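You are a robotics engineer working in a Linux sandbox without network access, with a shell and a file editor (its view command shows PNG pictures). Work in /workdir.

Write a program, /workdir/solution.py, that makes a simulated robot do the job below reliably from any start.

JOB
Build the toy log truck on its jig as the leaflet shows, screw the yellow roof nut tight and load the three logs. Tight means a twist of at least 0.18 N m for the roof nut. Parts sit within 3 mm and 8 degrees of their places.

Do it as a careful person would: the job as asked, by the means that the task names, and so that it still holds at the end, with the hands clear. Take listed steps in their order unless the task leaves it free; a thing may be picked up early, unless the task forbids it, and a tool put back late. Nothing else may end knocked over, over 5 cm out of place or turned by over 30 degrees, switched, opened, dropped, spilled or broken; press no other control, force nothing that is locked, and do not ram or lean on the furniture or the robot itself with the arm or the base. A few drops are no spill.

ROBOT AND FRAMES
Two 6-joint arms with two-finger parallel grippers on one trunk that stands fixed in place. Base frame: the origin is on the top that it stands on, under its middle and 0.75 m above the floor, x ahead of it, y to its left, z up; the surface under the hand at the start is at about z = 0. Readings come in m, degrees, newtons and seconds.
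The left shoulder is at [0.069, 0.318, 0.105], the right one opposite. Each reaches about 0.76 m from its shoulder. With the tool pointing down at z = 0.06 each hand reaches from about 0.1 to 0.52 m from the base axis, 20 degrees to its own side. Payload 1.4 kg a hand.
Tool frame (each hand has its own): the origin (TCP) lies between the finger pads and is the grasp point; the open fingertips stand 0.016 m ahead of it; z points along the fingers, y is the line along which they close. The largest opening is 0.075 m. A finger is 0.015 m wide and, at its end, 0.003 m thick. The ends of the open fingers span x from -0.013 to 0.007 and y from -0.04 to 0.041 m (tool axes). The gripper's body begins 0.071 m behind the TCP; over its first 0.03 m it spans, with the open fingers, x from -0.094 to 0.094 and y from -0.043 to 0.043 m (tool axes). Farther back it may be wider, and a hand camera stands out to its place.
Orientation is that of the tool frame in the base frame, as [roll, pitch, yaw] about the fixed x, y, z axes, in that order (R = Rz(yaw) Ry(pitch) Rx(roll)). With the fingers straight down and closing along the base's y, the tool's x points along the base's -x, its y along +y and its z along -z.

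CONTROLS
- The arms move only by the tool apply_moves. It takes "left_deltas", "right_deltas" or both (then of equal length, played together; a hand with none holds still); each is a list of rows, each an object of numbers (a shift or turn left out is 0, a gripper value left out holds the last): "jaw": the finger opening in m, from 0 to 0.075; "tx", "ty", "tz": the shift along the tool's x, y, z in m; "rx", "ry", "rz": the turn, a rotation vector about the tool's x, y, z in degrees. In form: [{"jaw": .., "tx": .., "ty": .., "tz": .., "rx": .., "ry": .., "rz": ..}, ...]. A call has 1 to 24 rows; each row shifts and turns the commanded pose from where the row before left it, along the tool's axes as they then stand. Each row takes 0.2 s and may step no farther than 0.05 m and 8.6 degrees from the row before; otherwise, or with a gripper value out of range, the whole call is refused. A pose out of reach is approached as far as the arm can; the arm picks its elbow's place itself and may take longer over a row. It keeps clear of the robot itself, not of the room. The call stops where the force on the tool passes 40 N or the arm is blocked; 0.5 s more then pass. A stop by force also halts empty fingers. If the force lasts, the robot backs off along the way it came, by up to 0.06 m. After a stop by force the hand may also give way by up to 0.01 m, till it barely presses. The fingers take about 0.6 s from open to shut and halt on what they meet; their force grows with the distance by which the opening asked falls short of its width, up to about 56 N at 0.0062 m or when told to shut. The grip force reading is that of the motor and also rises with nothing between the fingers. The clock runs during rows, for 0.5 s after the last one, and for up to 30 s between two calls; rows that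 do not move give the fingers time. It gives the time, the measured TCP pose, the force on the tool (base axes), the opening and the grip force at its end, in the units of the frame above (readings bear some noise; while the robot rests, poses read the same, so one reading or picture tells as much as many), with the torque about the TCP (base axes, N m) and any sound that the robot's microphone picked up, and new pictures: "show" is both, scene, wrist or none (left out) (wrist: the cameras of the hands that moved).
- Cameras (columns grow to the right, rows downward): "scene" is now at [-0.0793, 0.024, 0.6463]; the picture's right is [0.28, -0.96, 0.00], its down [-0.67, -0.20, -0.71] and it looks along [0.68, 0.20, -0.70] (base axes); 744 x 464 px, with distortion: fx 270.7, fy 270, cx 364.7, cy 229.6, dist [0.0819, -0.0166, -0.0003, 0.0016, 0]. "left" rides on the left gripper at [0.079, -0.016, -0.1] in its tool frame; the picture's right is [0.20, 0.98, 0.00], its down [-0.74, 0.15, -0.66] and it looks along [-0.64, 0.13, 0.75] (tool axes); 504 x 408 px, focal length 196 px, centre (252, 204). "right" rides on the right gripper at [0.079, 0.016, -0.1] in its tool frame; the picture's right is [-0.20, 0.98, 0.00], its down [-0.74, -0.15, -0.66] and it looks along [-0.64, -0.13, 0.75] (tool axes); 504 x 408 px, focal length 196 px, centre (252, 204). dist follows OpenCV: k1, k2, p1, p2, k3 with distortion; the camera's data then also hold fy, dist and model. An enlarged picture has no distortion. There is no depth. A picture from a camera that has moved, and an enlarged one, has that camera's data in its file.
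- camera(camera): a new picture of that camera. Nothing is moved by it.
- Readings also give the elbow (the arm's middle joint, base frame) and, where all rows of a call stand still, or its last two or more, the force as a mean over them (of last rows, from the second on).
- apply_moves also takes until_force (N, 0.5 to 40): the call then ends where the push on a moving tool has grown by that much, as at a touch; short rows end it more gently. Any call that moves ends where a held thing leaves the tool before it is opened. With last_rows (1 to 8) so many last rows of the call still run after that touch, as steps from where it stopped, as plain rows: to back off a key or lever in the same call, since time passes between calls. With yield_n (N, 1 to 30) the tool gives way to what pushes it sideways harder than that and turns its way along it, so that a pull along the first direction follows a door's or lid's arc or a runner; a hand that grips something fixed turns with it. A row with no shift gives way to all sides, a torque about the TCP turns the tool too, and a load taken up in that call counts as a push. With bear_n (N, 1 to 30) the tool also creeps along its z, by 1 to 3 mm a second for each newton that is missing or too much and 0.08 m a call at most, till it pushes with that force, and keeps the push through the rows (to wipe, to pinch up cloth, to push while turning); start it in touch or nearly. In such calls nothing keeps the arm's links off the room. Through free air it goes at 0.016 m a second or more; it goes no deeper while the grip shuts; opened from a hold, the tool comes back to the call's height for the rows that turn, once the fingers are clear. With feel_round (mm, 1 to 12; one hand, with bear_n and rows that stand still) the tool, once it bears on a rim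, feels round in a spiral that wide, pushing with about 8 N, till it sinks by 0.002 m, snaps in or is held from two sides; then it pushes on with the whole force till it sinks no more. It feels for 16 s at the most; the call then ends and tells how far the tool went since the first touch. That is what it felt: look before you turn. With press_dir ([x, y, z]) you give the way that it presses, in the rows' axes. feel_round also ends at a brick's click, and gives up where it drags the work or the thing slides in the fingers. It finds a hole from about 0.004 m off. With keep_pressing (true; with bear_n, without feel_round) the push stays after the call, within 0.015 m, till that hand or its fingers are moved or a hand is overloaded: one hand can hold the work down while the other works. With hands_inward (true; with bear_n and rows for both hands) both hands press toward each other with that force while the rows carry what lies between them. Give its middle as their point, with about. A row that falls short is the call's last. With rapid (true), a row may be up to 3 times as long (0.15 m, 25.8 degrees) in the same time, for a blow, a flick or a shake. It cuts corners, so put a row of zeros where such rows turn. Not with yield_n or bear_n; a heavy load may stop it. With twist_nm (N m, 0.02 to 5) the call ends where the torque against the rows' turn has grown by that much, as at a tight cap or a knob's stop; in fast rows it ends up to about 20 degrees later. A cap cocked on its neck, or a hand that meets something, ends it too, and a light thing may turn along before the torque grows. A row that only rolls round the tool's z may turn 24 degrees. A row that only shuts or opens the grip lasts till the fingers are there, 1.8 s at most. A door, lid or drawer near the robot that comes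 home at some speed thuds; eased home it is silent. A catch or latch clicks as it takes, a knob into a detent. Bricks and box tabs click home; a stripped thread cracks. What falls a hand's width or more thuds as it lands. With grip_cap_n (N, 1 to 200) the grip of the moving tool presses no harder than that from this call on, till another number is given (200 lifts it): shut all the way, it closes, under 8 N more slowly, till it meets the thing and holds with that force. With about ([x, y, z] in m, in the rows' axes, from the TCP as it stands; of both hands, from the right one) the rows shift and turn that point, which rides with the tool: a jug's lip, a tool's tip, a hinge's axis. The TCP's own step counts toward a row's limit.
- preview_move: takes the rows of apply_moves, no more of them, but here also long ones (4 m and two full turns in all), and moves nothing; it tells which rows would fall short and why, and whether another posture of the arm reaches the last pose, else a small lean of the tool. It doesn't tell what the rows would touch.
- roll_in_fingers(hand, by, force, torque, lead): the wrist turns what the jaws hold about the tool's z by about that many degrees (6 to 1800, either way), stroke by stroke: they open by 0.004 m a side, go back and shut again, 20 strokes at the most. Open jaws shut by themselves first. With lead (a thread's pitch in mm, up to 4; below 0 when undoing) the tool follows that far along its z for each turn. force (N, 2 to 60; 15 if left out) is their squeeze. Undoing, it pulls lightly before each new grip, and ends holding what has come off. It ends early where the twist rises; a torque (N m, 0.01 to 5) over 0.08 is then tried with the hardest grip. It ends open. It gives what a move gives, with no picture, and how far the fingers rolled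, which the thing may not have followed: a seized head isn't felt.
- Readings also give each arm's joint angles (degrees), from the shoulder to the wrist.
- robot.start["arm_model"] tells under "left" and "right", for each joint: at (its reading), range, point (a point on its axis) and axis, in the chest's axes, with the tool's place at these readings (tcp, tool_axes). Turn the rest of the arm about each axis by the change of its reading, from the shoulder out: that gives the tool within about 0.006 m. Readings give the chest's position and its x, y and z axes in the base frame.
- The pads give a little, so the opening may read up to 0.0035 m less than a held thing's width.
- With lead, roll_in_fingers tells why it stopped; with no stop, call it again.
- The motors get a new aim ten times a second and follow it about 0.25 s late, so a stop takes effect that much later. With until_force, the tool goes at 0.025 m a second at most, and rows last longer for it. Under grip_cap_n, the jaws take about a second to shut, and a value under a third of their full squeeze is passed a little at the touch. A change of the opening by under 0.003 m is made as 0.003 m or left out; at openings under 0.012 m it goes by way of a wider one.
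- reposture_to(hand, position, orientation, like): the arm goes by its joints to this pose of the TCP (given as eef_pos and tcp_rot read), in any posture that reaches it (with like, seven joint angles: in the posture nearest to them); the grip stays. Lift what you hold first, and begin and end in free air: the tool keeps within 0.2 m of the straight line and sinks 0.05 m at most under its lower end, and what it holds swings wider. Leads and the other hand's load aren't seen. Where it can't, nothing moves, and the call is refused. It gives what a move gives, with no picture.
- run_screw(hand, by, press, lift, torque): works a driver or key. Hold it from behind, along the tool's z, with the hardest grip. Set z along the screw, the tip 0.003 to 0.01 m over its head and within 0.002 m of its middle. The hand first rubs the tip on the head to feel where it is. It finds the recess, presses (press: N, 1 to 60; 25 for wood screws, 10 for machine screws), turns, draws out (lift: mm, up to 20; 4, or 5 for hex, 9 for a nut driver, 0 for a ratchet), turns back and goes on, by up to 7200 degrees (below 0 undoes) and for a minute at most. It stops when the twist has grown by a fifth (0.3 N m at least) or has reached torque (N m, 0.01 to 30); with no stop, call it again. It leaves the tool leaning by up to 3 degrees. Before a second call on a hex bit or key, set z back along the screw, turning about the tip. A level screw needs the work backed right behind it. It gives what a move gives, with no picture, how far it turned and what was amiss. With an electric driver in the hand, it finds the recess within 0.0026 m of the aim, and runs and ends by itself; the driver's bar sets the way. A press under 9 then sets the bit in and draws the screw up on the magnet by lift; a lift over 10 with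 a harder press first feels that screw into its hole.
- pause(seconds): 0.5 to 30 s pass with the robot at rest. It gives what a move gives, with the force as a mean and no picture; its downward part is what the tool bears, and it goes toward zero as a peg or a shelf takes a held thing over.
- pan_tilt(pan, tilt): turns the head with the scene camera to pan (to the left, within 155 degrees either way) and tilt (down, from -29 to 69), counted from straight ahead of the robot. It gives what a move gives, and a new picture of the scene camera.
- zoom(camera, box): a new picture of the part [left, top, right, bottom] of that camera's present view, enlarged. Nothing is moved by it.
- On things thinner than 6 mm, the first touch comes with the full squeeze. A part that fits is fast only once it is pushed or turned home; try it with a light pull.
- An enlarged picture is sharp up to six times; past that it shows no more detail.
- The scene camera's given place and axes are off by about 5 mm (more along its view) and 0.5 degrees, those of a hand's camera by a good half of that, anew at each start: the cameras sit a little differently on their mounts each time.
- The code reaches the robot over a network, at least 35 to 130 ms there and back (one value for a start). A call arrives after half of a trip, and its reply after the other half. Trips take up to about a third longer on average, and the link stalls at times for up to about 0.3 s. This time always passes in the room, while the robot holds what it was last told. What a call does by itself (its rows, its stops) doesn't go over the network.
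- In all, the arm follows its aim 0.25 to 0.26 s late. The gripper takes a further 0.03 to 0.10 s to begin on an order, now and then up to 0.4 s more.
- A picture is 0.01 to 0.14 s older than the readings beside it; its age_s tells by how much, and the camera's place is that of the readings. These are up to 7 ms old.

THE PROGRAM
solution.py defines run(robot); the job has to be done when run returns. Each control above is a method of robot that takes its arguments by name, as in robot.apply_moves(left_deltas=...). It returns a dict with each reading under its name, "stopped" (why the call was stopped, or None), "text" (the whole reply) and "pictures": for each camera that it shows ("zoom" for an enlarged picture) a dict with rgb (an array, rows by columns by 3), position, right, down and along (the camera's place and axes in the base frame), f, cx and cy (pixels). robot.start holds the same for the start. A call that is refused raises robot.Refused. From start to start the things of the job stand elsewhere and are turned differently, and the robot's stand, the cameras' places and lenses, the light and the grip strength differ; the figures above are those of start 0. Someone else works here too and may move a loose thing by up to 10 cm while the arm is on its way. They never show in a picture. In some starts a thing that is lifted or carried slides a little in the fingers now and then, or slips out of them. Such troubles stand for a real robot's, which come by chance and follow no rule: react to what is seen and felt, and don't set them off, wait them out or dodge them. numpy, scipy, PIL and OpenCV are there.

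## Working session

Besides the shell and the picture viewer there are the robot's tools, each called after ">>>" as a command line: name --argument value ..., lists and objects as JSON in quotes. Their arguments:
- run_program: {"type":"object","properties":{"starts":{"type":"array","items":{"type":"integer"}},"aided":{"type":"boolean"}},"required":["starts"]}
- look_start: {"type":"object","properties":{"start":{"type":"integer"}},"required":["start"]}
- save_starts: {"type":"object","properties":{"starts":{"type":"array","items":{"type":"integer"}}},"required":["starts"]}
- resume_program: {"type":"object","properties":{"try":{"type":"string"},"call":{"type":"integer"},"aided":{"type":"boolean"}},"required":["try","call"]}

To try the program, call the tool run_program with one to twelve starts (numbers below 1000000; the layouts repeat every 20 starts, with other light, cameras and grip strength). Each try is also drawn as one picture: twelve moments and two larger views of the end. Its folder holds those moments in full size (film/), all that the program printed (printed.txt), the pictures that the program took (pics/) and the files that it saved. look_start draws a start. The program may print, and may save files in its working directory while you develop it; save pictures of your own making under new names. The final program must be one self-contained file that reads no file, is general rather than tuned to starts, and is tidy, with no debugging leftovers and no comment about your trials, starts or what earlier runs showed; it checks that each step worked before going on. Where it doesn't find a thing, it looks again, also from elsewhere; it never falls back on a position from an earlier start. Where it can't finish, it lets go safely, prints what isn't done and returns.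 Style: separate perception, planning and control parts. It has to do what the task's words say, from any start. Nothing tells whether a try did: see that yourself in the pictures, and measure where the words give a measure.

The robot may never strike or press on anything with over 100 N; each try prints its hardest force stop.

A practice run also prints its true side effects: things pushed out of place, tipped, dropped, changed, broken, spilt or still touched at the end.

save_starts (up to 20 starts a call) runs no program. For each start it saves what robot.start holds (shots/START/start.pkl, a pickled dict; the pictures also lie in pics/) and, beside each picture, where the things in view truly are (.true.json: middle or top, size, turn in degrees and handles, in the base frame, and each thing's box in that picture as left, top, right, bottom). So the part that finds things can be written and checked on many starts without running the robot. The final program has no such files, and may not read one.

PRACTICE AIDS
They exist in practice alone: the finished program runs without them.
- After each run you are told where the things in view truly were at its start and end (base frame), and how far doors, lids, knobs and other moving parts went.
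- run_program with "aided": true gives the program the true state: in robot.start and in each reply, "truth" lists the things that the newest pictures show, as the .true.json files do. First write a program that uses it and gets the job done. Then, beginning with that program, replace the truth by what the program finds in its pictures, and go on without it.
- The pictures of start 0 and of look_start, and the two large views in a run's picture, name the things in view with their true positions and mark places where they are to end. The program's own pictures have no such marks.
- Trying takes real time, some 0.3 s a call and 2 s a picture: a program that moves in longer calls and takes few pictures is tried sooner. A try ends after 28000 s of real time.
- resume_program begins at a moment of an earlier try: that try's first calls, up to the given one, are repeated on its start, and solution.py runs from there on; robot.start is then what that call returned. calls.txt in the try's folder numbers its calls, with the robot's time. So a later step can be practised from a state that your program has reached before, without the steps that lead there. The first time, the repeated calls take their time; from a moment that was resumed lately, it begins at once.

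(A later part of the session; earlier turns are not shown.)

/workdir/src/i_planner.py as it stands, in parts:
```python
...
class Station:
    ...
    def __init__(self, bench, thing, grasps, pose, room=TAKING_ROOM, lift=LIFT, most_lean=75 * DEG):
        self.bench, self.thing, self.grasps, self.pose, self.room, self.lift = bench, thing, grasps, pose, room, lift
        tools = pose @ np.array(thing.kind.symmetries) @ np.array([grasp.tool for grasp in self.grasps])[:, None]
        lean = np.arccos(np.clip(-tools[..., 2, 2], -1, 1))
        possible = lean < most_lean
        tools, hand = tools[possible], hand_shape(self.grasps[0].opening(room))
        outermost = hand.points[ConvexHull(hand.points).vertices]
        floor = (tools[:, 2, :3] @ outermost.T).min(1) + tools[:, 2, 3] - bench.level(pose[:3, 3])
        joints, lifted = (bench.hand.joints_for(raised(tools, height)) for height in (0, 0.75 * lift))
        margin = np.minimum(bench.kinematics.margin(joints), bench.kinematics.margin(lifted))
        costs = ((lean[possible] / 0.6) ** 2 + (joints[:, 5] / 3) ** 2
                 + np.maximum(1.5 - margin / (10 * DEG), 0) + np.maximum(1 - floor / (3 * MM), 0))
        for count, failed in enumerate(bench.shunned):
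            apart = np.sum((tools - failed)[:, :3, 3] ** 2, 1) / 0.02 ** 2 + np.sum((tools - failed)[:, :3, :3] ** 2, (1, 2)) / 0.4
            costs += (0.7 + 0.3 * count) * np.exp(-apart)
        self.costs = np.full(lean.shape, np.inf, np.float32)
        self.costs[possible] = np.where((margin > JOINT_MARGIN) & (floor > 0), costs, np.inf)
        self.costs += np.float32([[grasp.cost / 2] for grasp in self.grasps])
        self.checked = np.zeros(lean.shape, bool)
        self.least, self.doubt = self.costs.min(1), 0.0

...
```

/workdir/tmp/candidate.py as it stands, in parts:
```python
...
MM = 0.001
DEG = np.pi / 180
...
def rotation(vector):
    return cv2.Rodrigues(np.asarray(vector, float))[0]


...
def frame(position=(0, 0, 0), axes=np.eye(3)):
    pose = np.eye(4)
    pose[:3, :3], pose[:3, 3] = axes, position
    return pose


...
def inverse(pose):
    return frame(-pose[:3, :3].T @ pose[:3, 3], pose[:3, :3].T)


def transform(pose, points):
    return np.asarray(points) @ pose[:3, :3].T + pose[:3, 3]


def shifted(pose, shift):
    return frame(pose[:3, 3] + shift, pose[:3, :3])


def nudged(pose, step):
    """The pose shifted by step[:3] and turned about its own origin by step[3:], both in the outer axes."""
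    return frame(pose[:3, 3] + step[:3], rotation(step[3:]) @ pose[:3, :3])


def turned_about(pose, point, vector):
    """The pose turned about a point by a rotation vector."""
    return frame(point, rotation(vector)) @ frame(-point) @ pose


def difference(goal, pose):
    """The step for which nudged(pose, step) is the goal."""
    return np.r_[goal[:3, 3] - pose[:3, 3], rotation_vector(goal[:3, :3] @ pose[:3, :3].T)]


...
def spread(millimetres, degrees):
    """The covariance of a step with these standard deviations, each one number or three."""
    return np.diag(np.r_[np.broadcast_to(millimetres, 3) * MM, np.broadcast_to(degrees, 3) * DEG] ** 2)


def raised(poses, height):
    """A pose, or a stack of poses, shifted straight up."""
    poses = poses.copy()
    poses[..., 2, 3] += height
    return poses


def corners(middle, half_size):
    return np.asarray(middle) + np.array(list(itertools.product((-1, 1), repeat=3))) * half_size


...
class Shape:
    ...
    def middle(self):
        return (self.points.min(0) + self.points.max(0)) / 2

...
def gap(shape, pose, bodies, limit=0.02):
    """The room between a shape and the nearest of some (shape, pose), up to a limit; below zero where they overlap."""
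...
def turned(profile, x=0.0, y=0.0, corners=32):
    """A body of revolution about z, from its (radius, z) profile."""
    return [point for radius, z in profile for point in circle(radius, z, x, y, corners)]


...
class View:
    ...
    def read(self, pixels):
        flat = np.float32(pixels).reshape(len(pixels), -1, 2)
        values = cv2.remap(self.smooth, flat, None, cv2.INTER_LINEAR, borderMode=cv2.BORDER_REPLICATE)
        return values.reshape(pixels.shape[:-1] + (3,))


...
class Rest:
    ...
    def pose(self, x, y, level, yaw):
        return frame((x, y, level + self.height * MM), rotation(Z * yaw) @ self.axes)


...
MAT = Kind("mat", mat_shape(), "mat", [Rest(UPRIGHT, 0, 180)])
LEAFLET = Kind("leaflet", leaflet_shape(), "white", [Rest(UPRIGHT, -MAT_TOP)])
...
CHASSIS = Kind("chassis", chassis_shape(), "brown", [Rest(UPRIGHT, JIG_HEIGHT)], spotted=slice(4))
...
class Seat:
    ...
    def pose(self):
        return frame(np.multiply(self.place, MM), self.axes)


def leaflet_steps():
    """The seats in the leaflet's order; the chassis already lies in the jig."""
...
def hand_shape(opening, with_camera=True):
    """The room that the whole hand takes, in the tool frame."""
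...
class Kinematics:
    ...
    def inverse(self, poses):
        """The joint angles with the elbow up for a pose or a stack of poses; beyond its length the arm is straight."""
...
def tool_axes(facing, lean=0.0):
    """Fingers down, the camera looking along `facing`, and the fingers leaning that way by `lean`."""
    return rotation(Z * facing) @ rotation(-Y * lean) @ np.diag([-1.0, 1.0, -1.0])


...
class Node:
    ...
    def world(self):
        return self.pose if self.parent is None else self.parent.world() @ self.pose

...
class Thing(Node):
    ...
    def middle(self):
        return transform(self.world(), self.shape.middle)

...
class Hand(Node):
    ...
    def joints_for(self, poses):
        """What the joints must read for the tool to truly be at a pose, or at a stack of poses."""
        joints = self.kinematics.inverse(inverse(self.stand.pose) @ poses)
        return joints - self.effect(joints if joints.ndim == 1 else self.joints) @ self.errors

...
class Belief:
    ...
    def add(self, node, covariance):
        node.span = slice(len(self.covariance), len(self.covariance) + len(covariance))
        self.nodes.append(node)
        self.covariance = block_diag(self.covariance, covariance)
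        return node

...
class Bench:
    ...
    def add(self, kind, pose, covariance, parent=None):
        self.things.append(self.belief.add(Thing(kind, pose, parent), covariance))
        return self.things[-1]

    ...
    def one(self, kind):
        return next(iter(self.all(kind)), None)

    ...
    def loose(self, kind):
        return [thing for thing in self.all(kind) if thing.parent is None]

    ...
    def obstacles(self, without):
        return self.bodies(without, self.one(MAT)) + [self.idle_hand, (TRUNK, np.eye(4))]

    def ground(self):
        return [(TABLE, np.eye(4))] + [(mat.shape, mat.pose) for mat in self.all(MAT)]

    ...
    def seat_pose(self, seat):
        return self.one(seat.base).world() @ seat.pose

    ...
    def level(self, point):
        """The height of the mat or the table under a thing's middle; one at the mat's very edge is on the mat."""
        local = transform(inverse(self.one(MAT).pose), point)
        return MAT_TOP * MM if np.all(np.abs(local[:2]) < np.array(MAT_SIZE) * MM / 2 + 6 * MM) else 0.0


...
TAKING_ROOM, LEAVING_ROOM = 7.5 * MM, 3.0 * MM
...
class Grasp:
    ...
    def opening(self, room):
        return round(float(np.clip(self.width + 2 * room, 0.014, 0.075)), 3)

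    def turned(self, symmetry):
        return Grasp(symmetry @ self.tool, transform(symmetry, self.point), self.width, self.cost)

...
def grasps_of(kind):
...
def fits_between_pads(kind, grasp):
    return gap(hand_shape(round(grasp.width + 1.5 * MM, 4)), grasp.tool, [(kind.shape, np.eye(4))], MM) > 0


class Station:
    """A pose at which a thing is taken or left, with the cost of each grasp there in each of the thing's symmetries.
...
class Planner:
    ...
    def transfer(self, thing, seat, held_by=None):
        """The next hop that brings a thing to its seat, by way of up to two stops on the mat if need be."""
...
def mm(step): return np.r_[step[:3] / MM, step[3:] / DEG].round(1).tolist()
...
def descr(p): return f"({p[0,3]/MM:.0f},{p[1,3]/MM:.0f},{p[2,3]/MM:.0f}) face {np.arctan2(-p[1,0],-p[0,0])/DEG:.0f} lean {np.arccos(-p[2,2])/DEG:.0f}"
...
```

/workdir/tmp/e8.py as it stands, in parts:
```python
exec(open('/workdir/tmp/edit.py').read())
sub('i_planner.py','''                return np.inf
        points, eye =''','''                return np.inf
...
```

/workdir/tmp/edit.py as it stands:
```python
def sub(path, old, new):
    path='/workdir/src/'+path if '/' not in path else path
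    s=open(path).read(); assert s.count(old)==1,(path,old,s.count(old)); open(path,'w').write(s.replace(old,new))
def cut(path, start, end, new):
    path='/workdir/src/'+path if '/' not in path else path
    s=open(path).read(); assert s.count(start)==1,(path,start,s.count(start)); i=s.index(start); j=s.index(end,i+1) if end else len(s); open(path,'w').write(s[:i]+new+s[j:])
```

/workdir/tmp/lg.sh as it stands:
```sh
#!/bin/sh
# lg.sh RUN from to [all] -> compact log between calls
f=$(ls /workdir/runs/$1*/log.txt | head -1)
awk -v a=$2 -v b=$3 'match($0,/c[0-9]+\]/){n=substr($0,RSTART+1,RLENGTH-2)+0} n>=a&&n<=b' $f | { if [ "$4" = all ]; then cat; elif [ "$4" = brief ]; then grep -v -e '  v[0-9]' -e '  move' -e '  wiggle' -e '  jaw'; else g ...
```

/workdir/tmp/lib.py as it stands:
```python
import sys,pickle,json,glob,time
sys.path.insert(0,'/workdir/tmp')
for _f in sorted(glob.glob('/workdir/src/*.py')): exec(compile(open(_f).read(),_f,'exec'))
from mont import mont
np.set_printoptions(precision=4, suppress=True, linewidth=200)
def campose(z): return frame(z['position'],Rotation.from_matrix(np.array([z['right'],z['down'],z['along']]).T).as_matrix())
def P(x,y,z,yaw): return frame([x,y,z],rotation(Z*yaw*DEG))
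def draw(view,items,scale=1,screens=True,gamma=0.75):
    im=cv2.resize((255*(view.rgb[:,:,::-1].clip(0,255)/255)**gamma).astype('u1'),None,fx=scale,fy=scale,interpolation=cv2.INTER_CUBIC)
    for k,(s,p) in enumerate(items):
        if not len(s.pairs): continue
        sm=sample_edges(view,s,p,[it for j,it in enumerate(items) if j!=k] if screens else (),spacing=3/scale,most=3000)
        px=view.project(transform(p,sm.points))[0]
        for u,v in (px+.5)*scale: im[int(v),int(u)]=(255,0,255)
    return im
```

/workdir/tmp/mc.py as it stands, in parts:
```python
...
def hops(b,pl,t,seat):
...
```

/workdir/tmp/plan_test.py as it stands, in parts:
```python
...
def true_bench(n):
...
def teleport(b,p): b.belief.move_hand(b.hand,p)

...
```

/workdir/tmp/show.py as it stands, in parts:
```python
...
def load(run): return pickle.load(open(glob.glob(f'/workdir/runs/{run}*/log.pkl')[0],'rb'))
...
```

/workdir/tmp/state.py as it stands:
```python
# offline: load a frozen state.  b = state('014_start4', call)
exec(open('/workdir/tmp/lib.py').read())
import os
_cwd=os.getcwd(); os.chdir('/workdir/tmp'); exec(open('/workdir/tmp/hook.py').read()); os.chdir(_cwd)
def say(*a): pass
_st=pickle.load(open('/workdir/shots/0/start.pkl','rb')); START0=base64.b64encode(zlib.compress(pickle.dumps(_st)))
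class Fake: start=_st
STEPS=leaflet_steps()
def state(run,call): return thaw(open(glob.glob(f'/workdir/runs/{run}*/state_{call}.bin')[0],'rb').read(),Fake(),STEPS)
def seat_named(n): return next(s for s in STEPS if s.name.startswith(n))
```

>>> run_program --starts '[48,46,52,53,54,57]'

```text
start 48: the program ran to its end; ended at 1683 s after 1400 calls; force stops 0; side effects: none; picture: runs/036_start48/film.png
truly, at the start (base frame, m): wheel set middle [0.262, 0.529, 0.035], turned -90.0 degrees; wheel set middle [0.262, 0.614, 0.035], turned -90.0 degrees; wheel set middle [0.262, 0.699, 0.035], turned -90.0 degrees; truck deck middle [0.381, 0.714, 0.019], turned 97.0 degrees; truck cab middle [0.427, 0.503, 0.043], turned 157.0 degrees; truck hood middle [0.472, 0.631, 0.025], turned -90.0 degrees; cab roof middle [0.472, 0.732, 0.019], turned -90.0 degrees; exhaust stack middle [0.485, 0.053, 0.033], turned 94.0 degrees; load stake middle [0.247, 0.08, 0.039], turned -90.0 degrees; load stake middle [0.297, 0.08, 0.039], turned -90.0 degrees; load stake middle [0.347, 0.08, 0.039], turned -90.0 degrees; load stake middle [0.397, 0.08, 0.039], turned -90.0 degrees; toy log middle [0.267, -0.032, 0.02], turned -146.0 degrees; toy log middle [0.337, -0.032, 0.02], turned -146.0 degrees; toy log middle [0.407, -0.032, 0.02], turned -144.0 degrees; truck chassis middle [0.342, 0.332, 0.08], turned -90.0 degrees
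truly, at the end (base frame, m): wheel set middle [0.34, 0.24, 0.036], turned -92.0 degrees; wheel set middle [0.346, 0.425, 0.036], turned -92.0 degrees; wheel set middle [0.344, 0.365, 0.036], turned -92.0 degrees; truck deck middle [0.343, 0.331, 0.051], turned -92.0 degrees; truck cab middle [0.341, 0.29, 0.091], turned 87.0 degrees; truck hood middle [0.34, 0.233, 0.073], turned -92.0 degrees; cab roof middle [0.341, 0.291, 0.118], turned 177.0 degrees; exhaust stack middle [0.34, 0.241, 0.097], turned 129.0 degrees; load stake middle [0.367, 0.351, 0.074], turned -1.0 degrees; load stake middle [0.321, 0.353, 0.074], turned 18.0 degrees; load stake middle [0.369, 0.435, 0.074], turned 18.0 degrees; load stake middle [0.324, 0.437, 0.074], turned 47.0 degrees; toy log middle [0.053, -0.035, 0.009], turned 177.0 degrees; toy log middle [0.354, 0.393, 0.068], turned 178.0 degrees; toy log middle [0.336, 0.395, 0.068], turned -2.0 degrees; roof nut middle [0.342, 0.29, 0.137], turned -152.0 degrees
c47 DROP wheel set [278. 513. 116.]
c49 rear wheel set: left the tool (forced)
c210 DROP deck [386. 696.  56.]
c212 deck: left the tool (forced)
c298 DROP hood [476. 624.  62.]
c300 hood: left the tool (forced)
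c359 DROP cab [433. 498.  80.]
c361 cab: left the tool (forced)
c445 DROP roof [477. 727.  53.]
c447 roof: left the tool (forced)
c531 DROP roof nut [233. 362. 167.]
c533 roof nut: left the tool (forced)
c727 DROP exhaust stack [487.  50.  76.]
c729 exhaust stack: left the tool (forced)
c792 DROP stake [249.  77.  78.]
c794 stake 1: left the tool (forced)
c978 DROP log [272. -36. 104.]
c980 log 1: left the tool (forced)
c1126 log 3: no loose log is to be seen
c1151 log 3: no loose log is to be seen
c1176 log 3: no loose log is to be seen
c1201 log 3: no loose log is to be seen
c1226 log 3: no loose log is to be seen
c1251 log 3: no loose log is to be seen
c1276 log 3: no loose log is to be seen
c1301 log 3: no loose log is to be seen
c1326 log 3: no loose log is to be seen
c1350 log 3: no loose log is to be seen
c1374 log 3: no loose log is to be seen
c1398 log 3: no loose log is to be seen
Stopped: the log 3 could not be put in its place
Not done: log 3.
cpu 502s wall 3224s calls 1400 pics 803

start 46: the program ran to its end; ended at 983 s after 901 calls; force stops 0; side effects: none; picture: runs/036_start46/film.png
truly, at the start (base frame, m): wheel set middle [0.262, 0.529, 0.035], turned -90.0 degrees; wheel set middle [0.262, 0.614, 0.035], turned -90.0 degrees; wheel set middle [0.262, 0.699, 0.035], turned -90.0 degrees; truck deck middle [0.377, 0.631, 0.019], turned -90.0 degrees; truck cab middle [0.46, 0.345, 0.043], turned -111.0 degrees; truck hood middle [0.472, 0.631, 0.025], turned -90.0 degrees; cab roof middle [0.472, 0.732, 0.019], turned -90.0 degrees; exhaust stack middle [0.448, -0.049, 0.033], turned 25.0 degrees; load stake middle [0.247, 0.08, 0.039], turned -90.0 degrees; load stake middle [0.297, 0.08, 0.039], turned -90.0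 degrees; load stake middle [0.347, 0.08, 0.039], turned -90.0 degrees; load stake middle [0.397, 0.08, 0.039], turned -90.0 degrees; toy log middle [0.267, -0.032, 0.02], turned -160.0 degrees; toy log middle [0.337, -0.032, 0.02], turned -160.0 degrees; toy log middle [0.407, -0.032, 0.02], turned -159.0 degrees; roof nut middle [0.19, -0.028, 0.022], turned 110.0 degrees
truly, at the end (base frame, m): wheel set middle [0.346, 0.425, 0.036], turned -92.0 degrees; wheel set middle [0.341, 0.24, 0.036], turned 88.0 degrees; truck deck middle [0.343, 0.331, 0.051], turned -92.0 degrees; truck cab middle [0.341, 0.29, 0.091], turned -93.0 degrees; truck hood middle [0.339, 0.232, 0.073], turned -92.0 degrees; cab roof middle [0.341, 0.289, 0.118], turned 177.0 degrees; exhaust stack middle [0.469, -0.214, 0.008], turned 155.0 degrees; load stake middle [0.247, 0.08, 0.039], turned -90.0 degrees; load stake middle [0.297, 0.08, 0.039], turned -90.0 degrees; load stake middle [0.347, 0.08, 0.039], turned -90.0 degrees; load stake middle [0.397, 0.08, 0.039], turned -90.0 degrees; toy log middle [0.267, -0.032, 0.02], turned 180.0 degrees; toy log middle [0.337, -0.032, 0.02], turned 179.0 degrees; toy log middle [0.407, -0.032, 0.02], turned -180.0 degrees; truck chassis middle [0.343, 0.332, 0.08], turned -92.0 degrees; log truck jig board middle [0.352, 0.33, 0.019], turned -90.0 degrees
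c84 DROP wheel set [308. 555. 122.]
c86 middle wheel set: left the tool (forced)
c221 DROP deck [382. 632. 143.]
c223 deck: left the tool (forced)
c249 deck: the deck slid in the fingers
c323 DROP hood [476. 632. 127.]
c325 hood: left the tool (forced)
c336 hood: the hood lies otherwise than it seemed
c353 hood: the arm was stopped (stopped in row 3 (left hand): the held thing left the tool; the commanded pose is now the measured one)
c364 hood: the hood lies otherwise than it seemed
c432 DROP cab [467. 349.  81.]
c434 cab: left the tool (forced)
c542 DROP roof [500. 613. 197.]
c544 roof: left the tool (forced)
c610 DROP roof nut [197. -24.  60.]
c612 roof nut: left the tool (forced)
c638 roof nut: the roof nut slid in the fingers
c819 DROP exhaust stack [455. -46. 145.]
c821 exhaust stack: left the tool (forced)
c834 exhaust stack: the exhaust stack cannot be gripped where it is
c841 exhaust stack: the exhaust stack cannot be gripped where it is
c847 exhaust stack: the exhaust stack cannot be gripped where it is
c853 exhaust stack: the exhaust stack cannot be gripped where it is
c859 exhaust stack: the exhaust stack cannot be gripped where it is
c865 exhaust stack: the exhaust stack cannot be gripped where it is
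c871 exhaust stack: the exhaust stack cannot be gripped where it is
c877 exhaust stack: the exhaust stack cannot be gripped where it is
c883 exhaust stack: the exhaust stack cannot be gripped where it is
c889 exhaust stack: the exhaust stack cannot be gripped where it is
c895 exhaust stack: the exhaust stack cannot be gripped where it is
Stopped: the exhaust stack could not be put in its place
Not done: exhaust stack, stake 1, stake 2, stake 3, stake 4, log 1, log 2, log 3.
cpu 235s wall 1937s calls 901 pics 459

start 52: the program ran to its end; ended at 913 s after 794 calls; force stops 0; side effects: none; picture: runs/036_start52/film.png
truly, at the start (base frame, m): wheel set middle [0.262, 0.529, 0.035], turned -90.0 degrees; wheel set middle [0.262, 0.614, 0.035], turned -90.0 degrees; wheel set middle [0.262, 0.699, 0.035], turned -90.0 degrees; truck deck middle [0.377, 0.631, 0.019], turned -90.0 degrees; truck cab middle [0.425, 0.346, 0.043], turned -44.0 degrees; truck hood middle [0.45, 0.432, 0.025], turned 171.0 degrees; cab roof middle [0.462, 0.623, 0.019], turned 169.0 degrees; exhaust stack middle [0.549, 0.243, 0.008], turned 90.0 degrees; load stake middle [0.247, 0.08, 0.039], turned -90.0 degrees; load stake middle [0.297, 0.08, 0.039], turned -90.0 degrees; load stake middle [0.347, 0.08, 0.039], turned -90.0 degrees; load stake middle [0.397, 0.08, 0.039], turned -90.0 degrees; toy log middle [0.267, -0.032, 0.02], turned -148.0 degrees; toy log middle [0.337, -0.032, 0.02], turned -147.0 degrees; toy log middle [0.407, -0.032, 0.02], turned -144.0 degrees; roof nut middle [0.244, 0.36, 0.022], turned -108.0 degrees
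truly, at the end (base frame, m): wheel set middle [0.343, 0.366, 0.036], turned -90.0 degrees; wheel set middle [0.342, 0.24, 0.036], turned 90.0 degrees; truck deck middle [0.342, 0.331, 0.051], turned -90.0 degrees; truck cab middle [0.341, 0.29, 0.091], turned -89.0 degrees; truck hood middle [0.341, 0.232, 0.073], turned -90.0 degrees; cab roof middle [0.341, 0.29, 0.118], turned 93.0 degrees; exhaust stack middle [0.549, 0.243, 0.008], turned 90.0 degrees; load stake middle [0.247, 0.08, 0.039], turned -90.0 degrees; load stake middle [0.297, 0.08, 0.039], turned -90.0 degrees; load stake middle [0.347, 0.08, 0.039], turned -90.0 degrees; load stake middle [0.397, 0.08, 0.039], turned -90.0 degrees; toy log middle [0.267, -0.032, 0.02], turned 180.0 degrees; toy log middle [0.337, -0.032, 0.02], turned 180.0 degrees; toy log middle [0.407, -0.032, 0.02], turned 0.0 degrees; roof nut middle [0.341, 0.29, 0.137], turned -138.0 degrees; truck chassis middle [0.342, 0.332, 0.08], turned -90.0 degrees
c87 DROP wheel set [312. 559. 126.]
c89 middle wheel set: left the tool (forced)
c208 DROP deck [381. 636. 133.]
c210 deck: left the tool (forced)
c304 DROP hood [454. 436. 108.]
c306 hood: left the tool (forced)
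c371 DROP cab [429. 348.  80.]
c373 cab: left the tool (forced)
c452 roof: the roof lies otherwise than it seemed
c480 DROP roof [483. 607. 186.]
c482 roof: left the tool (forced)
c554 DROP roof nut [248. 364.  60.]
c556 roof nut: left the tool (forced)
c728 exhaust stack: the exhaust stack cannot be gripped where it is
c734 exhaust stack: the exhaust stack cannot be gripped where it is
c740 exhaust stack: the exhaust stack cannot be gripped where it is
c746 exhaust stack: the exhaust stack cannot be gripped where it is
c752 exhaust stack: the exhaust stack cannot be gripped where it is
c758 exhaust stack: the exhaust stack cannot be gripped where it is
c764 exhaust stack: the exhaust stack cannot be gripped where it is
c769 exhaust stack: the exhaust stack cannot be gripped where it is
c774 exhaust stack: the exhaust stack cannot be gripped where it is
c779 exhaust stack: the exhaust stack cannot be gripped where it is
c784 exhaust stack: the exhaust stack cannot be gripped where it is
c789 exhaust stack: the exhaust stack cannot be gripped where it is
Stopped: the exhaust stack could not be put in its place
Not done: exhaust stack, stake 1, stake 2, stake 3, stake 4, log 1, log 2, log 3.
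cpu 185s wall 2014s calls 794 pics 399

start 53: the program ran to its end; ended at 1650 s after 1436 calls; force stops 0; side effects: none; picture: runs/036_start53/film.png
truly, at the start (base frame, m): wheel set middle [0.262, 0.529, 0.035], turned -90.0 degrees; wheel set middle [0.262, 0.614, 0.035], turned -90.0 degrees; wheel set middle [0.262, 0.699, 0.035], turned -90.0 degrees; truck deck middle [0.377, 0.631, 0.019], turned -90.0 degrees; truck cab middle [0.474, 0.433, 0.043], turned -56.0 degrees; truck hood middle [0.464, 0.557, 0.025], turned -151.0 degrees; cab roof middle [0.472, 0.732, 0.019], turned -90.0 degrees; exhaust stack middle [0.523, 0.069, 0.033], turned 126.0 degrees; load stake middle [0.247, 0.08, 0.039], turned -90.0 degrees; load stake middle [0.297, 0.08, 0.039], turned -90.0 degrees; load stake middle [0.347, 0.08, 0.039], turned -90.0 degrees; load stake middle [0.397, 0.08, 0.039], turned -90.0 degrees; toy log middle [0.267, -0.032, 0.02], turned -155.0 degrees; toy log middle [0.337, -0.032, 0.02], turned -155.0 degrees; toy log middle [0.407, -0.032, 0.02], turned -153.0 degrees; roof nut middle [0.16, 0.217, 0.011], turned 82.0 degrees
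truly, at the end (base frame, m): wheel set middle [0.344, 0.365, 0.036], turned 88.0 degrees; wheel set middle [0.347, 0.425, 0.036], turned -92.0 degrees; wheel set middle [0.341, 0.24, 0.036], turned 88.0 degrees; truck deck middle [0.343, 0.331, 0.051], turned -92.0 degrees; truck cab middle [0.342, 0.291, 0.091], turned 177.0 degrees; truck hood middle [0.34, 0.233, 0.073], turned -92.0 degrees; cab roof middle [0.342, 0.291, 0.118], turned 177.0 degrees; exhaust stack middle [0.34, 0.241, 0.097], turned 60.0 degrees; load stake middle [0.368, 0.351, 0.074], turned 74.0 degrees; load stake middle [0.321, 0.353, 0.074], turned 3.0 degrees; load stake middle [0.371, 0.436, 0.074], turned -36.0 degrees; load stake middle [0.324, 0.437, 0.074], turned -22.0 degrees; toy log middle [0.055, -0.049, 0.009], turned 0.0 degrees; toy log middle [0.356, 0.394, 0.068], turned 178.0 degrees; toy log middle [0.338, 0.394, 0.068], turned -2.0 degrees; roof nut middle [0.342, 0.29, 0.137], turned 76.0 degrees
c46 DROP wheel set [258. 526.  73.]
c48 rear wheel set: left the tool (forced)
c199 DROP deck [373. 625.  77.]
c201 deck: left the tool (forced)
c287 DROP hood [460. 556. 144.]
c289 hood: left the tool (forced)
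c366 DROP cab [468. 430.  96.]
c368 cab: left the tool (forced)
c451 DROP roof [476. 708. 171.]
c453 roof: left the tool (forced)
c524 DROP roof nut [155. 218.  50.]
c526 roof nut: left the tool (forced)
c716 DROP exhaust stack [520.  68.  77.]
c718 exhaust stack: left the tool (forced)
c785 DROP stake [279. 110. 200.]
c787 stake 1: left the tool (forced)
c1017 DROP log [264. -36. 105.]
c1019 log 1: left the tool (forced)
c1157 log 3: no loose log is to be seen
c1182 log 3: no loose log is to be seen
c1207 log 3: no loose log is to be seen
c1232 log 3: no loose log is to be seen
c1257 log 3: no loose log is to be seen
c1282 log 3: no loose log is to be seen
c1307 log 3: no loose log is to be seen
c1332 log 3: no loose log is to be seen
c1357 log 3: no loose log is to be seen
c1382 log 3: no loose log is to be seen
c1407 log 3: no loose log is to be seen
c1433 log 3: no loose log is to be seen
Stopped: the log 3 could not be put in its place
Not done: log 3.
cpu 434s wall 3110s calls 1436 pics 814

start 54: the program ran to its end; ended at 1362 s after 1289 calls; force stops 0; side effects: none; picture: runs/036_start54/film.png
truly, at the start (base frame, m): wheel set middle [0.262, 0.529, 0.035], turned -90.0 degrees; wheel set middle [0.262, 0.614, 0.035], turned -90.0 degrees; wheel set middle [0.262, 0.699, 0.035], turned -90.0 degrees; truck deck middle [0.377, 0.631, 0.019], turned -90.0 degrees; truck cab middle [0.483, 0.522, 0.043], turned 158.0 degrees; truck hood middle [0.472, 0.631, 0.025], turned -90.0 degrees; cab roof middle [0.483, 0.713, 0.019], turned -52.0 degrees; exhaust stack middle [0.356, 0.143, 0.033], turned -69.0 degrees; load stake middle [0.247, 0.08, 0.039], turned -90.0 degrees; load stake middle [0.297, 0.08, 0.039], turned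 -90.0 degrees; load stake middle [0.347, 0.08, 0.039], turned -90.0 degrees; load stake middle [0.397, 0.08, 0.039], turned -90.0 degrees; toy log middle [0.267, -0.032, 0.02], turned -155.0 degrees; toy log middle [0.337, -0.032, 0.02], turned -155.0 degrees; toy log middle [0.407, -0.032, 0.02], turned -154.0 degrees; roof nut middle [0.254, 0.227, 0.022], turned -69.0 degrees
truly, at the end (base frame, m): wheel set middle [0.347, 0.425, 0.036], turned 88.0 degrees; wheel set middle [0.345, 0.365, 0.036], turned -92.0 degrees; wheel set middle [0.34, 0.24, 0.036], turned 88.0 degrees; truck deck middle [0.343, 0.331, 0.051], turned -92.0 degrees; truck cab middle [0.341, 0.291, 0.091], turned 87.0 degrees; truck hood middle [0.34, 0.233, 0.073], turned -91.0 degrees; cab roof middle [0.341, 0.291, 0.118], turned -93.0 degrees; exhaust stack middle [0.339, 0.24, 0.097], turned -122.0 degrees; load stake middle [0.367, 0.352, 0.074], turned 72.0 degrees; load stake middle [0.321, 0.353, 0.074], turned -53.0 degrees; load stake middle [0.371, 0.435, 0.074], turned -20.0 degrees; load stake middle [0.324, 0.437, 0.074], turned -32.0 degrees; toy log middle [0.336, 0.396, 0.068], turned -2.0 degrees; toy log middle [0.346, 0.395, 0.083], turned 179.0 degrees; roof nut middle [0.342, 0.29, 0.137], turned -20.0 degrees; truck chassis middle [0.343, 0.332, 0.08], turned -92.0 degrees
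c47 DROP wheel set [260. 529.  73.]
c49 rear wheel set: left the tool (forced)
c108 rear wheel set: the rear wheel set does not sit in its place
c263 DROP deck [375. 629. 112.]
c265 deck: left the tool (forced)
c376 DROP hood [470. 628.  58.]
c378 hood: left the tool (forced)
c440 DROP cab [483. 520.  81.]
c442 cab: left the tool (forced)
c520 DROP roof [484. 712.  98.]
c522 roof: left the tool (forced)
c595 DROP roof nut [249. 227.  61.]
c597 roof nut: left the tool (forced)
c826 DROP exhaust stack [352. 145.  72.]
c828 exhaust stack: left the tool (forced)
c893 DROP stake [278. 107. 201.]
c895 stake 1: left the tool (forced)
c1101 DROP log [319.  34. 195.]
c1103 log 1: left the tool (forced)
The truck is built, its roof nut is tight and the logs are loaded.
cpu 316s wall 2835s calls 1289 pics 668

start 57: the program ran to its end; ended at 1669 s after 1462 calls; force stops 0; side effects: none; picture: runs/036_start57/film.png
truly, at the start (base frame, m): wheel set middle [0.262, 0.529, 0.035], turned -90.0 degrees; wheel set middle [0.262, 0.614, 0.035], turned -90.0 degrees; wheel set middle [0.262, 0.699, 0.035], turned -90.0 degrees; truck deck middle [0.386, 0.684, 0.019], turned 92.0 degrees; truck cab middle [0.485, 0.324, 0.043], turned -2.0 degrees; truck hood middle [0.45, 0.424, 0.025], turned 87.0 degrees; cab roof middle [0.489, 0.651, 0.019], turned 26.0 degrees; exhaust stack middle [0.532, 0.24, 0.022], turned -173.0 degrees; load stake middle [0.247, 0.08, 0.039], turned -90.0 degrees; load stake middle [0.297, 0.08, 0.039], turned -90.0 degrees; load stake middle [0.347, 0.08, 0.039], turned -90.0 degrees; load stake middle [0.397, 0.08, 0.039], turned -90.0 degrees; toy log middle [0.267, -0.032, 0.02], turned -158.0 degrees; toy log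 middle [0.337, -0.032, 0.02], turned -158.0 degrees; toy log middle [0.407, -0.032, 0.02], turned -157.0 degrees; roof nut middle [0.312, 0.158, 0.022], turned 98.0 degrees
truly, at the end (base frame, m): wheel set middle [0.343, 0.426, 0.036], turned -91.0 degrees; wheel set middle [0.344, 0.365, 0.036], turned -91.0 degrees; wheel set middle [0.341, 0.241, 0.036], turned 89.0 degrees; truck deck middle [0.342, 0.332, 0.051], turned -91.0 degrees; truck cab middle [0.341, 0.29, 0.091], turned -1.0 degrees; truck hood middle [0.341, 0.232, 0.073], turned -91.0 degrees; cab roof middle [0.341, 0.291, 0.118], turned -1.0 degrees; exhaust stack middle [0.341, 0.24, 0.097], turned 99.0 degrees; load stake middle [0.321, 0.437, 0.074], turned 154.0 degrees; load stake middle [0.366, 0.352, 0.074], turned 21.0 degrees; load stake middle [0.32, 0.353, 0.074], turned -59.0 degrees; load stake middle [0.367, 0.436, 0.074], turned -59.0 degrees; toy log middle [0.054, -0.053, 0.009], turned -2.0 degrees; toy log middle [0.353, 0.394, 0.068], turned -1.0 degrees; toy log middle [0.334, 0.394, 0.068], turned -1.0 degrees; roof nut middle [0.341, 0.29, 0.137], turned 123.0 degrees
c189 DROP deck [383. 685.  57.]
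c191 deck: left the tool (forced)
c287 DROP hood [443. 406. 178.]
c289 hood: left the tool (forced)
c358 DROP cab [483. 328.  79.]
c360 cab: left the tool (forced)
c444 DROP roof [494. 599. 170.]
c446 roof: left the tool (forced)
c524 DROP roof nut [311. 161.  61.]
c526 roof nut: left the tool (forced)
c733 exhaust stack: the exhaust stack lies otherwise than it seemed
c744 exhaust stack: the exhaust stack lies otherwise than it seemed
c763 DROP exhaust stack [534. 242. 144.]
c765 exhaust stack: left the tool (forced)
c781 exhaust stack: the fingers met something on their way to the exhaust stack
c840 DROP stake [244.  81. 169.]
c842 stake 1: left the tool (forced)
c1040 DROP log [268. -33. 149.]
c1042 log 1: left the tool (forced)
c1188 log 3: no loose log is to be seen
c1213 log 3: no loose log is to be seen
c1238 log 3: no loose log is to be seen
c1263 log 3: no loose log is to be seen
c1288 log 3: no loose log is to be seen
c1313 log 3: no loose log is to be seen
c1338 log 3: no loose log is to be seen
c1363 log 3: no loose log is to be seen
c1388 log 3: no loose log is to be seen
c1412 log 3: no loose log is to be seen
c1436 log 3: no loose log is to be seen
c1460 log 3: no loose log is to be seen
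Stopped: the log 3 could not be put in its place
Not done: log 3.
cpu 539s wall 3299s calls 1462 pics 827
```

>>> save_starts --starts '[100,101,102,103,104,105,106,107,108,109,110,111,112,113,114,115,116,117,118,119]'

```text
shots/100: start.pkl, pics/000_scene.true.json, pics/000_right.true.json, pics/000_left.true.json
shots/101: start.pkl, pics/000_scene.true.json, pics/000_right.true.json, pics/000_left.true.json
shots/102: start.pkl, pics/000_scene.true.json, pics/000_right.true.json, pics/000_left.true.json
shots/103: start.pkl, pics/000_scene.true.json, pics/000_right.true.json, pics/000_left.true.json
shots/104: start.pkl, pics/000_scene.true.json, pics/000_right.true.json, pics/000_left.true.json
shots/105: start.pkl, pics/000_scene.true.json, pics/000_right.true.json, pics/000_left.true.json
shots/106: start.pkl, pics/000_scene.true.json, pics/000_right.true.json, pics/000_left.true.json
shots/107: start.pkl, pics/000_scene.true.json, pics/000_right.true.json, pics/000_left.true.json
shots/108: start.pkl, pics/000_scene.true.json, pics/000_right.true.json, pics/000_left.true.json
shots/109: start.pkl, pics/000_scene.true.json, pics/000_right.true.json, pics/000_left.true.json
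shots/110: start.pkl, pics/000_scene.true.json, pics/000_right.true.json, pics/000_left.true.json
shots/111: start.pkl, pics/000_scene.true.json, pics/000_right.true.json, pics/000_left.true.json
shots/112: start.pkl, pics/000_scene.true.json, pics/000_right.true.json, pics/000_left.true.json
shots/113: start.pkl, pics/000_scene.true.json, pics/000_right.true.json, pics/000_left.true.json
shots/114: start.pkl, pics/000_scene.true.json, pics/000_right.true.json, pics/000_left.true.json
shots/115: start.pkl, pics/000_scene.true.json, pics/000_right.true.json, pics/000_left.true.json
shots/116: start.pkl, pics/000_scene.true.json, pics/000_right.true.json, pics/000_left.true.json
shots/117: start.pkl, pics/000_scene.true.json, pics/000_right.true.json, pics/000_left.true.json
shots/118: start.pkl, pics/000_scene.true.json, pics/000_right.true.json, pics/000_left.true.json
shots/119: start.pkl, pics/000_scene.true.json, pics/000_right.true.json, pics/000_left.true.json
```

```bash
cd /workdir; cat > tmp/e9.py <<'EOF'
import json,glob,sys,collections,numpy as np
rows=collections.defaultdict(list)
for d in sorted(glob.glob('/workdir/shots/*'),key=lambda d:int(d.split('/')[-1])):
    n=int(d.split('/')[-1]); T={}
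    for f in glob.glob(d+'/pics/*.true.json'):
        for t in json.load(open(f))['things']: T[t['name'],tuple(t['centre'])]=t
    for t in T.values():
        if t['name'] in ('exhaust stack','roof nut','truck cab','truck hood','cab roof','truck deck'): rows[t['name'],n%20].append((n,*np.round(np.array(t['centre'])*1000).astype(int).tolist(),round(t['yaw']),round(t.get('tilt',0))))
for name in sys.argv[1:]:
    for l in range(20): print(name[-5:],l,*rows[name,l])
EOF
python tmp/e9.py 'exhaust stack' 'roof nut' | tr -d ','
```

```text
stack 0 (0 440 154 33 -134 0) (100 440 154 33 -134 0)
stack 1 (1 462 129 33 177 0) (101 462 129 33 177 0)
stack 2 (2 437 137 33 -175 0) (102 437 137 33 -175 0)
stack 3 (3 458 208 33 -110 0) (103 458 208 33 -110 0)
stack 4 (4 453 -52 33 109 0) (104 453 -52 33 109 0)
stack 5 (5 514 281 33 117 0) (105 514 281 33 117 0)
stack 6 (6 448 -49 33 25 0) (106 448 -49 33 25 0)
stack 7 (7 444 -23 33 -21 0) (107 444 -23 33 -21 0)
stack 8 (8 485 53 33 94 0) (108 485 53 33 94 0)
stack 9 (9 468 273 33 -108 0) (109 468 273 33 -108 0)
stack 10 (10 501 308 33 -134 0) (110 501 308 33 -134 0)
stack 11 (11 494 25 33 -28 0) (111 494 25 33 -28 0)
stack 12 (12 549 243 8 90 85) (112 549 243 8 90 85)
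stack 13 (13 523 69 33 126 0) (113 523 69 33 126 0)
stack 14 (14 356 143 33 -69 0) (114 356 143 33 -69 0)
stack 15 (15 535 167 22 -67 0) (115 535 167 22 -67 0)
stack 16 (16 436 223 33 -162 0) (116 436 223 33 -162 0)
stack 17 (17 532 240 22 -173 0) (117 532 240 22 -173 0)
stack 18 (18 520 90 33 -25 0) (118 520 90 33 -25 0)
stack 19 (19 442 46 33 -90 0) (119 442 46 33 -90 0)
f nut 0 (0 234 382 22 -67 0) (100 234 382 22 -67 0)
f nut 1 (1 271 184 22 -90 0) (101 271 184 22 -90 0)
f nut 2 (2 164 110 16 -157 30) (102 164 110 16 -157 30)
f nut 3 (3 163 70 16 -40 26) (103 163 70 16 -40 26)
f nut 4 (4 236 300 22 167 0) (104 236 300 22 167 0)
f nut 5 (5 279 451 22 78 0) (105 279 451 22 78 0)
f nut 6 (6 190 -28 22 110 0) (106 190 -28 22 110 0)
f nut 7 (7 156 166 14 -99 90) (107 156 166 14 -99 90)
f nut 8 (108 217 367 22 -109 0)
f nut 9 (9 222 26 22 23 0) (109 222 26 22 23 0)
f nut 10 (10 240 317 22 -40 0) (110 240 317 22 -40 0)
f nut 11 (11 324 -129 22 -113 0) (111 324 -129 22 -113 0)
f nut 12 (12 244 360 22 -108 0) (112 244 360 22 -108 0)
f nut 13 (13 160 217 11 82 0) (113 160 217 11 82 0)
f nut 14 (14 254 227 22 -69 0) (114 254 227 22 -69 0)
f nut 15 (15 179 439 22 164 0) (115 179 439 22 164 0)
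f nut 16 (16 164 -42 17 -78 28) (116 164 -42 17 -78 28)
f nut 17 (17 312 158 22 98 0) (117 312 158 22 98 0)
f nut 18 (18 243 385 22 -31 0) (118 243 385 22 -31 0)
f nut 19 (19 258 173 22 149 0) (119 258 173 22 149 0)
```

```bash
cd /workdir; grep -h "plan\|=====" runs/031_start12/log.txt | grep -A2 "exhaust" | cut -c1-150; W=150 sh tmp/lg.sh 036_start52 726 734 all | cut -c1-140; cat > tmp/e10.py <<'EOF'
exec(open('/workdir/tmp/state.py').read())
import sys
def why(run,call):
    calls=sorted(int(f.split('_')[-1][:-4]) for f in glob.glob(f'/workdir/runs/{run}/state_*.bin')); call=min(calls,key=lambda c:abs(c-call))
    b=state(run,call); pl=b.planner; bench=b.bench; seat=next(s for s in STEPS if s not in b.seated); print('=====',run,call,seat.name)
    g=grasps_of(seat.kind); t=bench.loose(seat.kind)[0]; print(t.middle()/MM,t.world()[:3,2],'level',bench.level(t.world()[:3,3]),'mat',bench.one(MAT).pose[:3,3]/MM, 'leaflet',bench.one(LEAFLET).pose[:3,3]/MM, 'stand',mm(difference(b.hand.stand.pose,np.eye(4))))
    st=Station(bench,t,g,t.world()); print('finite',np.isfinite(st.costs).sum())
    order=np.argsort(st.costs,axis=None)[:np.isfinite(st.costs).sum()]
    for f in order[::max(1,len(order)//8)]:
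        i,s=np.unravel_index(f,st.costs.shape); gr=g[i].turned(t.kind.symmetries[s]); tool=t.world()@gr.tool; hs=hand_shape(gr.opening(TAKING_ROOM))
        print(descr(tool),round(st.costs[i,s],1),gr.width,(b.hand.joints_for(tool)/DEG).round(),fits_between_pads(t.kind,g[i]),[round(gap(hs,tool,x,0.02)/MM,1) for x in (bench.obstacles(t),[(t.shape,t.world())],bench.ground())])
    t0=time.time()
    try: r=pl.transfer(t,seat); print('  plan',descr(t.world()@r.grasp.tool),'->',descr(r.hand),r.direct,r.grasp.width)
    except Mishap as m: print('  ',m)
    print('  ',round(time.time()-t0,1),'s')
why('036_start52',740); why('036_start46',850)
EOF
python tmp/e10.py
```

```text
[ 703.1 c583] ===== exhaust stack cpu 146 wall 1325
[ 703.1 c584] plan  (554,241,18) face 8 lean 17 -> (429,560,38) face 150 lean 13 STOP w 14 cost 0.8
[ 741.3 c612] ===== exhaust stack cpu 155 wall 1366
[ 741.3 c617] plan  (419,557,29) face -28 lean 33 -> (340,231,124) face -122 lean 50 direct w 19 cost 0.8
[ 793.5 c656] ===== stake 1 cpu 171 wall 1440
c726] v361 left f687 roof 0.30/208 d0.3,0.1; cab 0.59/127 d0.2,0.2; wheel 0.53/135 d0.4,0.2; deck 0.85/134 d0.1,0.1; roof 0.77/103 d0.1,0.1
c727] v362 scene f1890 deck 0.90/262 d0.2,0.1; wheel 0.70/224 d0.1,0.0; cab 0.62/174 d0.2,0.1; hood 0.70/161 d0.1,0.0; roof 0.43/132 d0,0.0;
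c727] CHECK True roof nut [-0.4,0.6,0,0,0.0,0]
c727] ===== exhaust stack cpu 179 wall 1957
c728] v363 scene f1890 cab 0.63/158 d0,0.0; hood 0.67/123 d0,0.0; roof 0.44/102 d0,0.0; exhau 0.68/85 d0,0.0; roof 0.72/65 d0.1,0.0; deck 0.
c728] examine scene True yaw 8
c728] MISHAP in transfer the exhaust stack cannot be gripped where it is
c729] move 39 (477,252,213) face -6 lean 20 miss [0.8,2.2,-2.7,-0.1,0.1,-0.7] F [8.8,-0.2,6.3] 
c730] v364 left f196 
c731] v365 left f685 exhau 0.75/99 d0.5,0.0
c731] examine left True yaw 8
c731] RECOVER True
c732] jaw 0.043 0.0433
c733] move 4 (476,252,219) face -5 lean 21 miss [-0.1,1.3,1.2,0.4,-0.3,-0.5] F [3.9,0.9,1.7] 
c733] ===== exhaust stack cpu 180 wall 1964
c734] v366 scene f1890 cab 0.64/158 d0,0.0; hood 0.66/123 d0,0.0; roof 0.43/110 d0,0.0; exhau 0.69/85 d0,0.0; roof 0.75/69 d0,0.0; deck 0.74
c734] examine scene True yaw 8
c734] MISHAP in transfer the exhaust stack cannot be gripped where it is
===== 036_start52 739 exhaust stack
[552.47 245.99   7.28] [0.98 0.14 0.12] level 0.011 mat [354.61 333.37  -0.04] leaflet [546.51 534.47   0.02] stand [6.6, 1.8, 1.1, -0.0, -1.2, -0.0]
finite 0
cNone    the exhaust stack cannot be gripped where it is
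   0.0 s
===== 036_start46 852 exhaust stack
[ 476.55 -209.73    6.87] [-0.47 -0.88  0.12] level 0.0 mat [357.52 333.7   -0.08] leaflet [560.7  555.58   0.04] stand [7.9, 5.7, -3.1, 0.1, -1.0, -0.0]
finite 0
cNone    the exhaust stack cannot be gripped where it is
   0.0 s
```

```bash
cd /workdir; cat > tmp/e11.py <<'EOF'
exec(open('/workdir/tmp/edit.py').read())
sub('i_planner.py','''        floor = (tools[:, 2, :3] @ outermost.T).min(1) + tools[:, 2, 3] - bench.level(pose[:3, 3])
''','''        level = min(bench.level(transform(pose, thing.shape.middle)), transform(pose, thing.shape.points)[:, 2].min())
        floor = (tools[:, 2, :3] @ outermost.T).min(1) + tools[:, 2, 3] - level
''')
EOF
python tmp/e11.py; sed -i "s/; why('036_start46',850)//" tmp/e10.py; python tmp/e10.py | tail -3; grep -h "forget\|found" runs/03[1-6]*/log.txt | grep -v "^\[ *[0-9]\{1,2\}\.[0-9] " | awk '{print}' | wc -l
# real moves by someone else: first position against the one found after "lies otherwise"/"no longer"
for f in runs/03[12]*/log.txt; do grep -B3 -A12 "lies otherwise\|no longer where" $f | grep "forget\|found" | head -4 | sed "s#^#$(echo $f | cut -c6-17) #; s/\[ *[0-9.]* c/[c/" | cut -c1-90; done | head -50
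```

```text
(564,250,21) face 14 lean 38 3.8 0.019 [ 4. 31. 95. 15. 88. 17.] True [np.float64(17.0), np.float64(7.5), np.float64(-0.2)]
  plan (569,248,20) face 8 lean 17 -> (470,287,31) face -90 lean 17 False 0.019
   2.8 s
411
031_start15/ [c272] forget hood [475. 603.  26.] True
031_start15/ [c274] forget roof [475. 731.  19.] True
031_start19/ [c323] forget roof [465. 705.  19.] True
```

```bash
cd /workdir; cat > tmp/t_moved.py <<'EOF'
import re,glob,numpy as np,sys
n=0
for f in sorted(glob.glob('/workdir/runs/*/log.txt')):
    run=f.split('/')[-2]
    if run<'027' : continue
    n+=1; gone={}; held=False; tag=''
    for l in open(f):
        if '=====' in l: tag=l.split('===== ')[1].split(' cpu')[0]
        if 'taken' in l: held=True
        if '=====' in l: was=held; held=False
        m=re.search(r'c(\d+)\] (forget|found) ([a-z ]+) \[([^\]]*)\] ?(True|False)?',l)
        if not m: continue
        p=np.array(m[4].split(),float)
        if m[2]=='forget' and m[5]=='True' and not held: gone[m[3]]=p
        elif m[2]=='found' and m[3] in gone:
            q=gone.pop(m[3])
            if np.linalg.norm((p-q)[:2])>20: print(run,'c'+m[1],tag,'|',m[3],q,p,round(np.linalg.norm((p-q)[:2])))
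print(n)
EOF
python tmp/t_moved.py
```

```text
031_start15 c283 hood | hood [475. 603.  26.] [420. 621.  26.] 58
031_start19 c333 roof | roof [465. 705.  19.] [386. 681.  19.] 83
033_start40 c559 roof nut | roof nut [238. 385.  22.] [252. 462.  25.] 78
033_start41 c363 cab | cab [438. 367.  44.] [423. 291.  44.] 77
033_start43 c894 stake 1 | stake [405.  76.  39.] [253. 122.  15.] 159
036_start46 c336 hood | hood [474. 631.  26.] [426. 611.  26.] 52
036_start52 c463 roof | roof [465. 626.  19.] [462. 718.  19.] 92
036_start54 c1161 log 2 | log [403. -32.  20.] [308.   2.  20.] 101
036_start57 c969 stake 4 | stake [401.  83.  39.] [238. 126.  15.] 169
44
```

```bash
cd /workdir; cat > tmp/mc2.py <<'EOF'
src=open('/workdir/tmp/mc.py').read(); exec(src[:src.index('def mc(')])
import re
HANDS=[]
for f in glob.glob('/workdir/runs/03[126]*/log.txt'):
    l=[l for l in open(f) if 'stand [' in l][-1]; a,e=re.findall(r'\[([^\[\]]*)\]',l[l.index('stand'):]); HANDS.append((np.array(eval(a)),np.array(eval(e))))
def mc(n,kinds,K,rng,move):
    b=true_bench(n); pl=Planner(b); mat=b.one(MAT).pose
    for seat in leaflet_steps():
        loose=b.loose(seat.kind)
        if not loose: b.add(seat.kind,inverse(b.one(CHASSIS).world())@b.seat_pose(seat),spread(1,1),b.one(CHASSIS)); continue
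        t=min(loose,key=lambda t:np.linalg.norm(t.middle()-b.kinematics.base)); home=t.pose.copy()
        for _ in range(K if any(k==seat.name or k in seat.name and k not in ('roof',) for k in kinds) else 0):
            s,e=HANDS[rng.integers(len(HANDS))]; b.hand.stand.pose=nudged(np.eye(4),np.r_[rng.normal(0,3,2)*MM,s[2]*MM,s[3:]*DEG]); b.hand.errors=np.r_[e*DEG,np.zeros(6)]
            b.one(MAT).pose=shifted(mat,np.r_[rng.normal(0,1.5,2),0]*MM); t.parent=None
            for _ in range(300):
                t.pose=home; p=t.middle()
                if move:
                    p=p+rotation(Z*rng.uniform(0,6.3))@X*rng.uniform(0.04,0.1)
                    if min(b.level(p+d) for d in corners((0,0,0),(0.02,0.02,0)))==0: continue
                    t.pose=turned_about(shifted(home,p-t.middle()),p,Z*rng.normal(0,0.4)); t.pose=raised(t.pose,0.011-transform(t.pose,t.shape.points)[:,2].min())
                    if abs(home[2,2])<0.99 and abs(home[2,2])>0.3: t.pose=t.kind.rests[0].pose(p[0],p[1],0.011,0)
                    if gap(t.shape,t.pose,b.obstacles(t))>8*MM: break
                else: t.pose=turned_about(shifted(home,rng.normal(0,1,3)*(1,1,0.6)*MM),p,rng.normal(0,1,3)*(1,1,2)*DEG); break
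            teleport(b,frame([.3,.3,.2],tool_axes(0,.3))); where=t.middle(); room=gap(t.shape,t.pose,b.obstacles(t),0.05); ax=t.pose[:3,2]; t0=time.time()
            try: res=hops(b,pl,t,seat)
            except Mishap as m: res='fail'; print('  ',n,seat.name,(where/MM).round(),'room',round(room/MM),'axis',np.round(ax,2).tolist(),str(m)[-32:],flush=True)
            TALLY[t.kind.name][res]+=1; SLOW[t.kind.name]=max(SLOW[t.kind.name],round(time.time()-t0))
        t.pose,t.parent=inverse(b.one(CHASSIS).world())@b.seat_pose(seat),b.one(CHASSIS)
TALLY=collections.defaultdict(collections.Counter); SLOW=collections.Counter()
for n in sys.argv[4:]: mc(int(n),sys.argv[1].split(','),int(sys.argv[2]),np.random.default_rng(int(n)),int(sys.argv[3]))
for k in sorted(TALLY): print(k,dict(TALLY[k]))
print(dict(SLOW))
EOF
(timeout 570 python tmp/mc2.py nut 10 0 2 3 7 11 13 15 16 6 9 4 > tmp/mc1.txt 2>&1 &  timeout 570 python tmp/mc2.py stack 10 0 12 13 15 17 18 4 6 14 > tmp/mc2.txt 2>&1; wait); cat tmp/mc1.txt tmp/mc2.txt
```

```text
roof nut {1: 70, 2: 30}
{'roof nut': 6}
exhaust stack {2: 5, 1: 75}
{'exhaust stack': 10}
```

```bash
cd /workdir; cp -r src backup/src_037; (timeout 570 python tmp/mc2.py nut,stack 5 1 0 2 4 5 6 7 10 12 13 14 15 18 > tmp/mc1.txt 2>&1 &  timeout 570 python tmp/mc2.py hood,cab,roof,deck 4 1 0 1 3 5 8 9 12 17 19 > tmp/mc2.txt 2>&1; wait); cat tmp/mc1.txt tmp/mc2.txt
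```

```text
exhaust stack {1: 60}
roof nut {1: 53, 2: 7}
{'roof nut': 11, 'exhaust stack': 6}
cab {1: 36}
deck {1: 27, 2: 9}
hood {1: 36}
roof {1: 36}
{'deck': 8, 'hood': 3, 'cab': 3, 'roof': 3}
```

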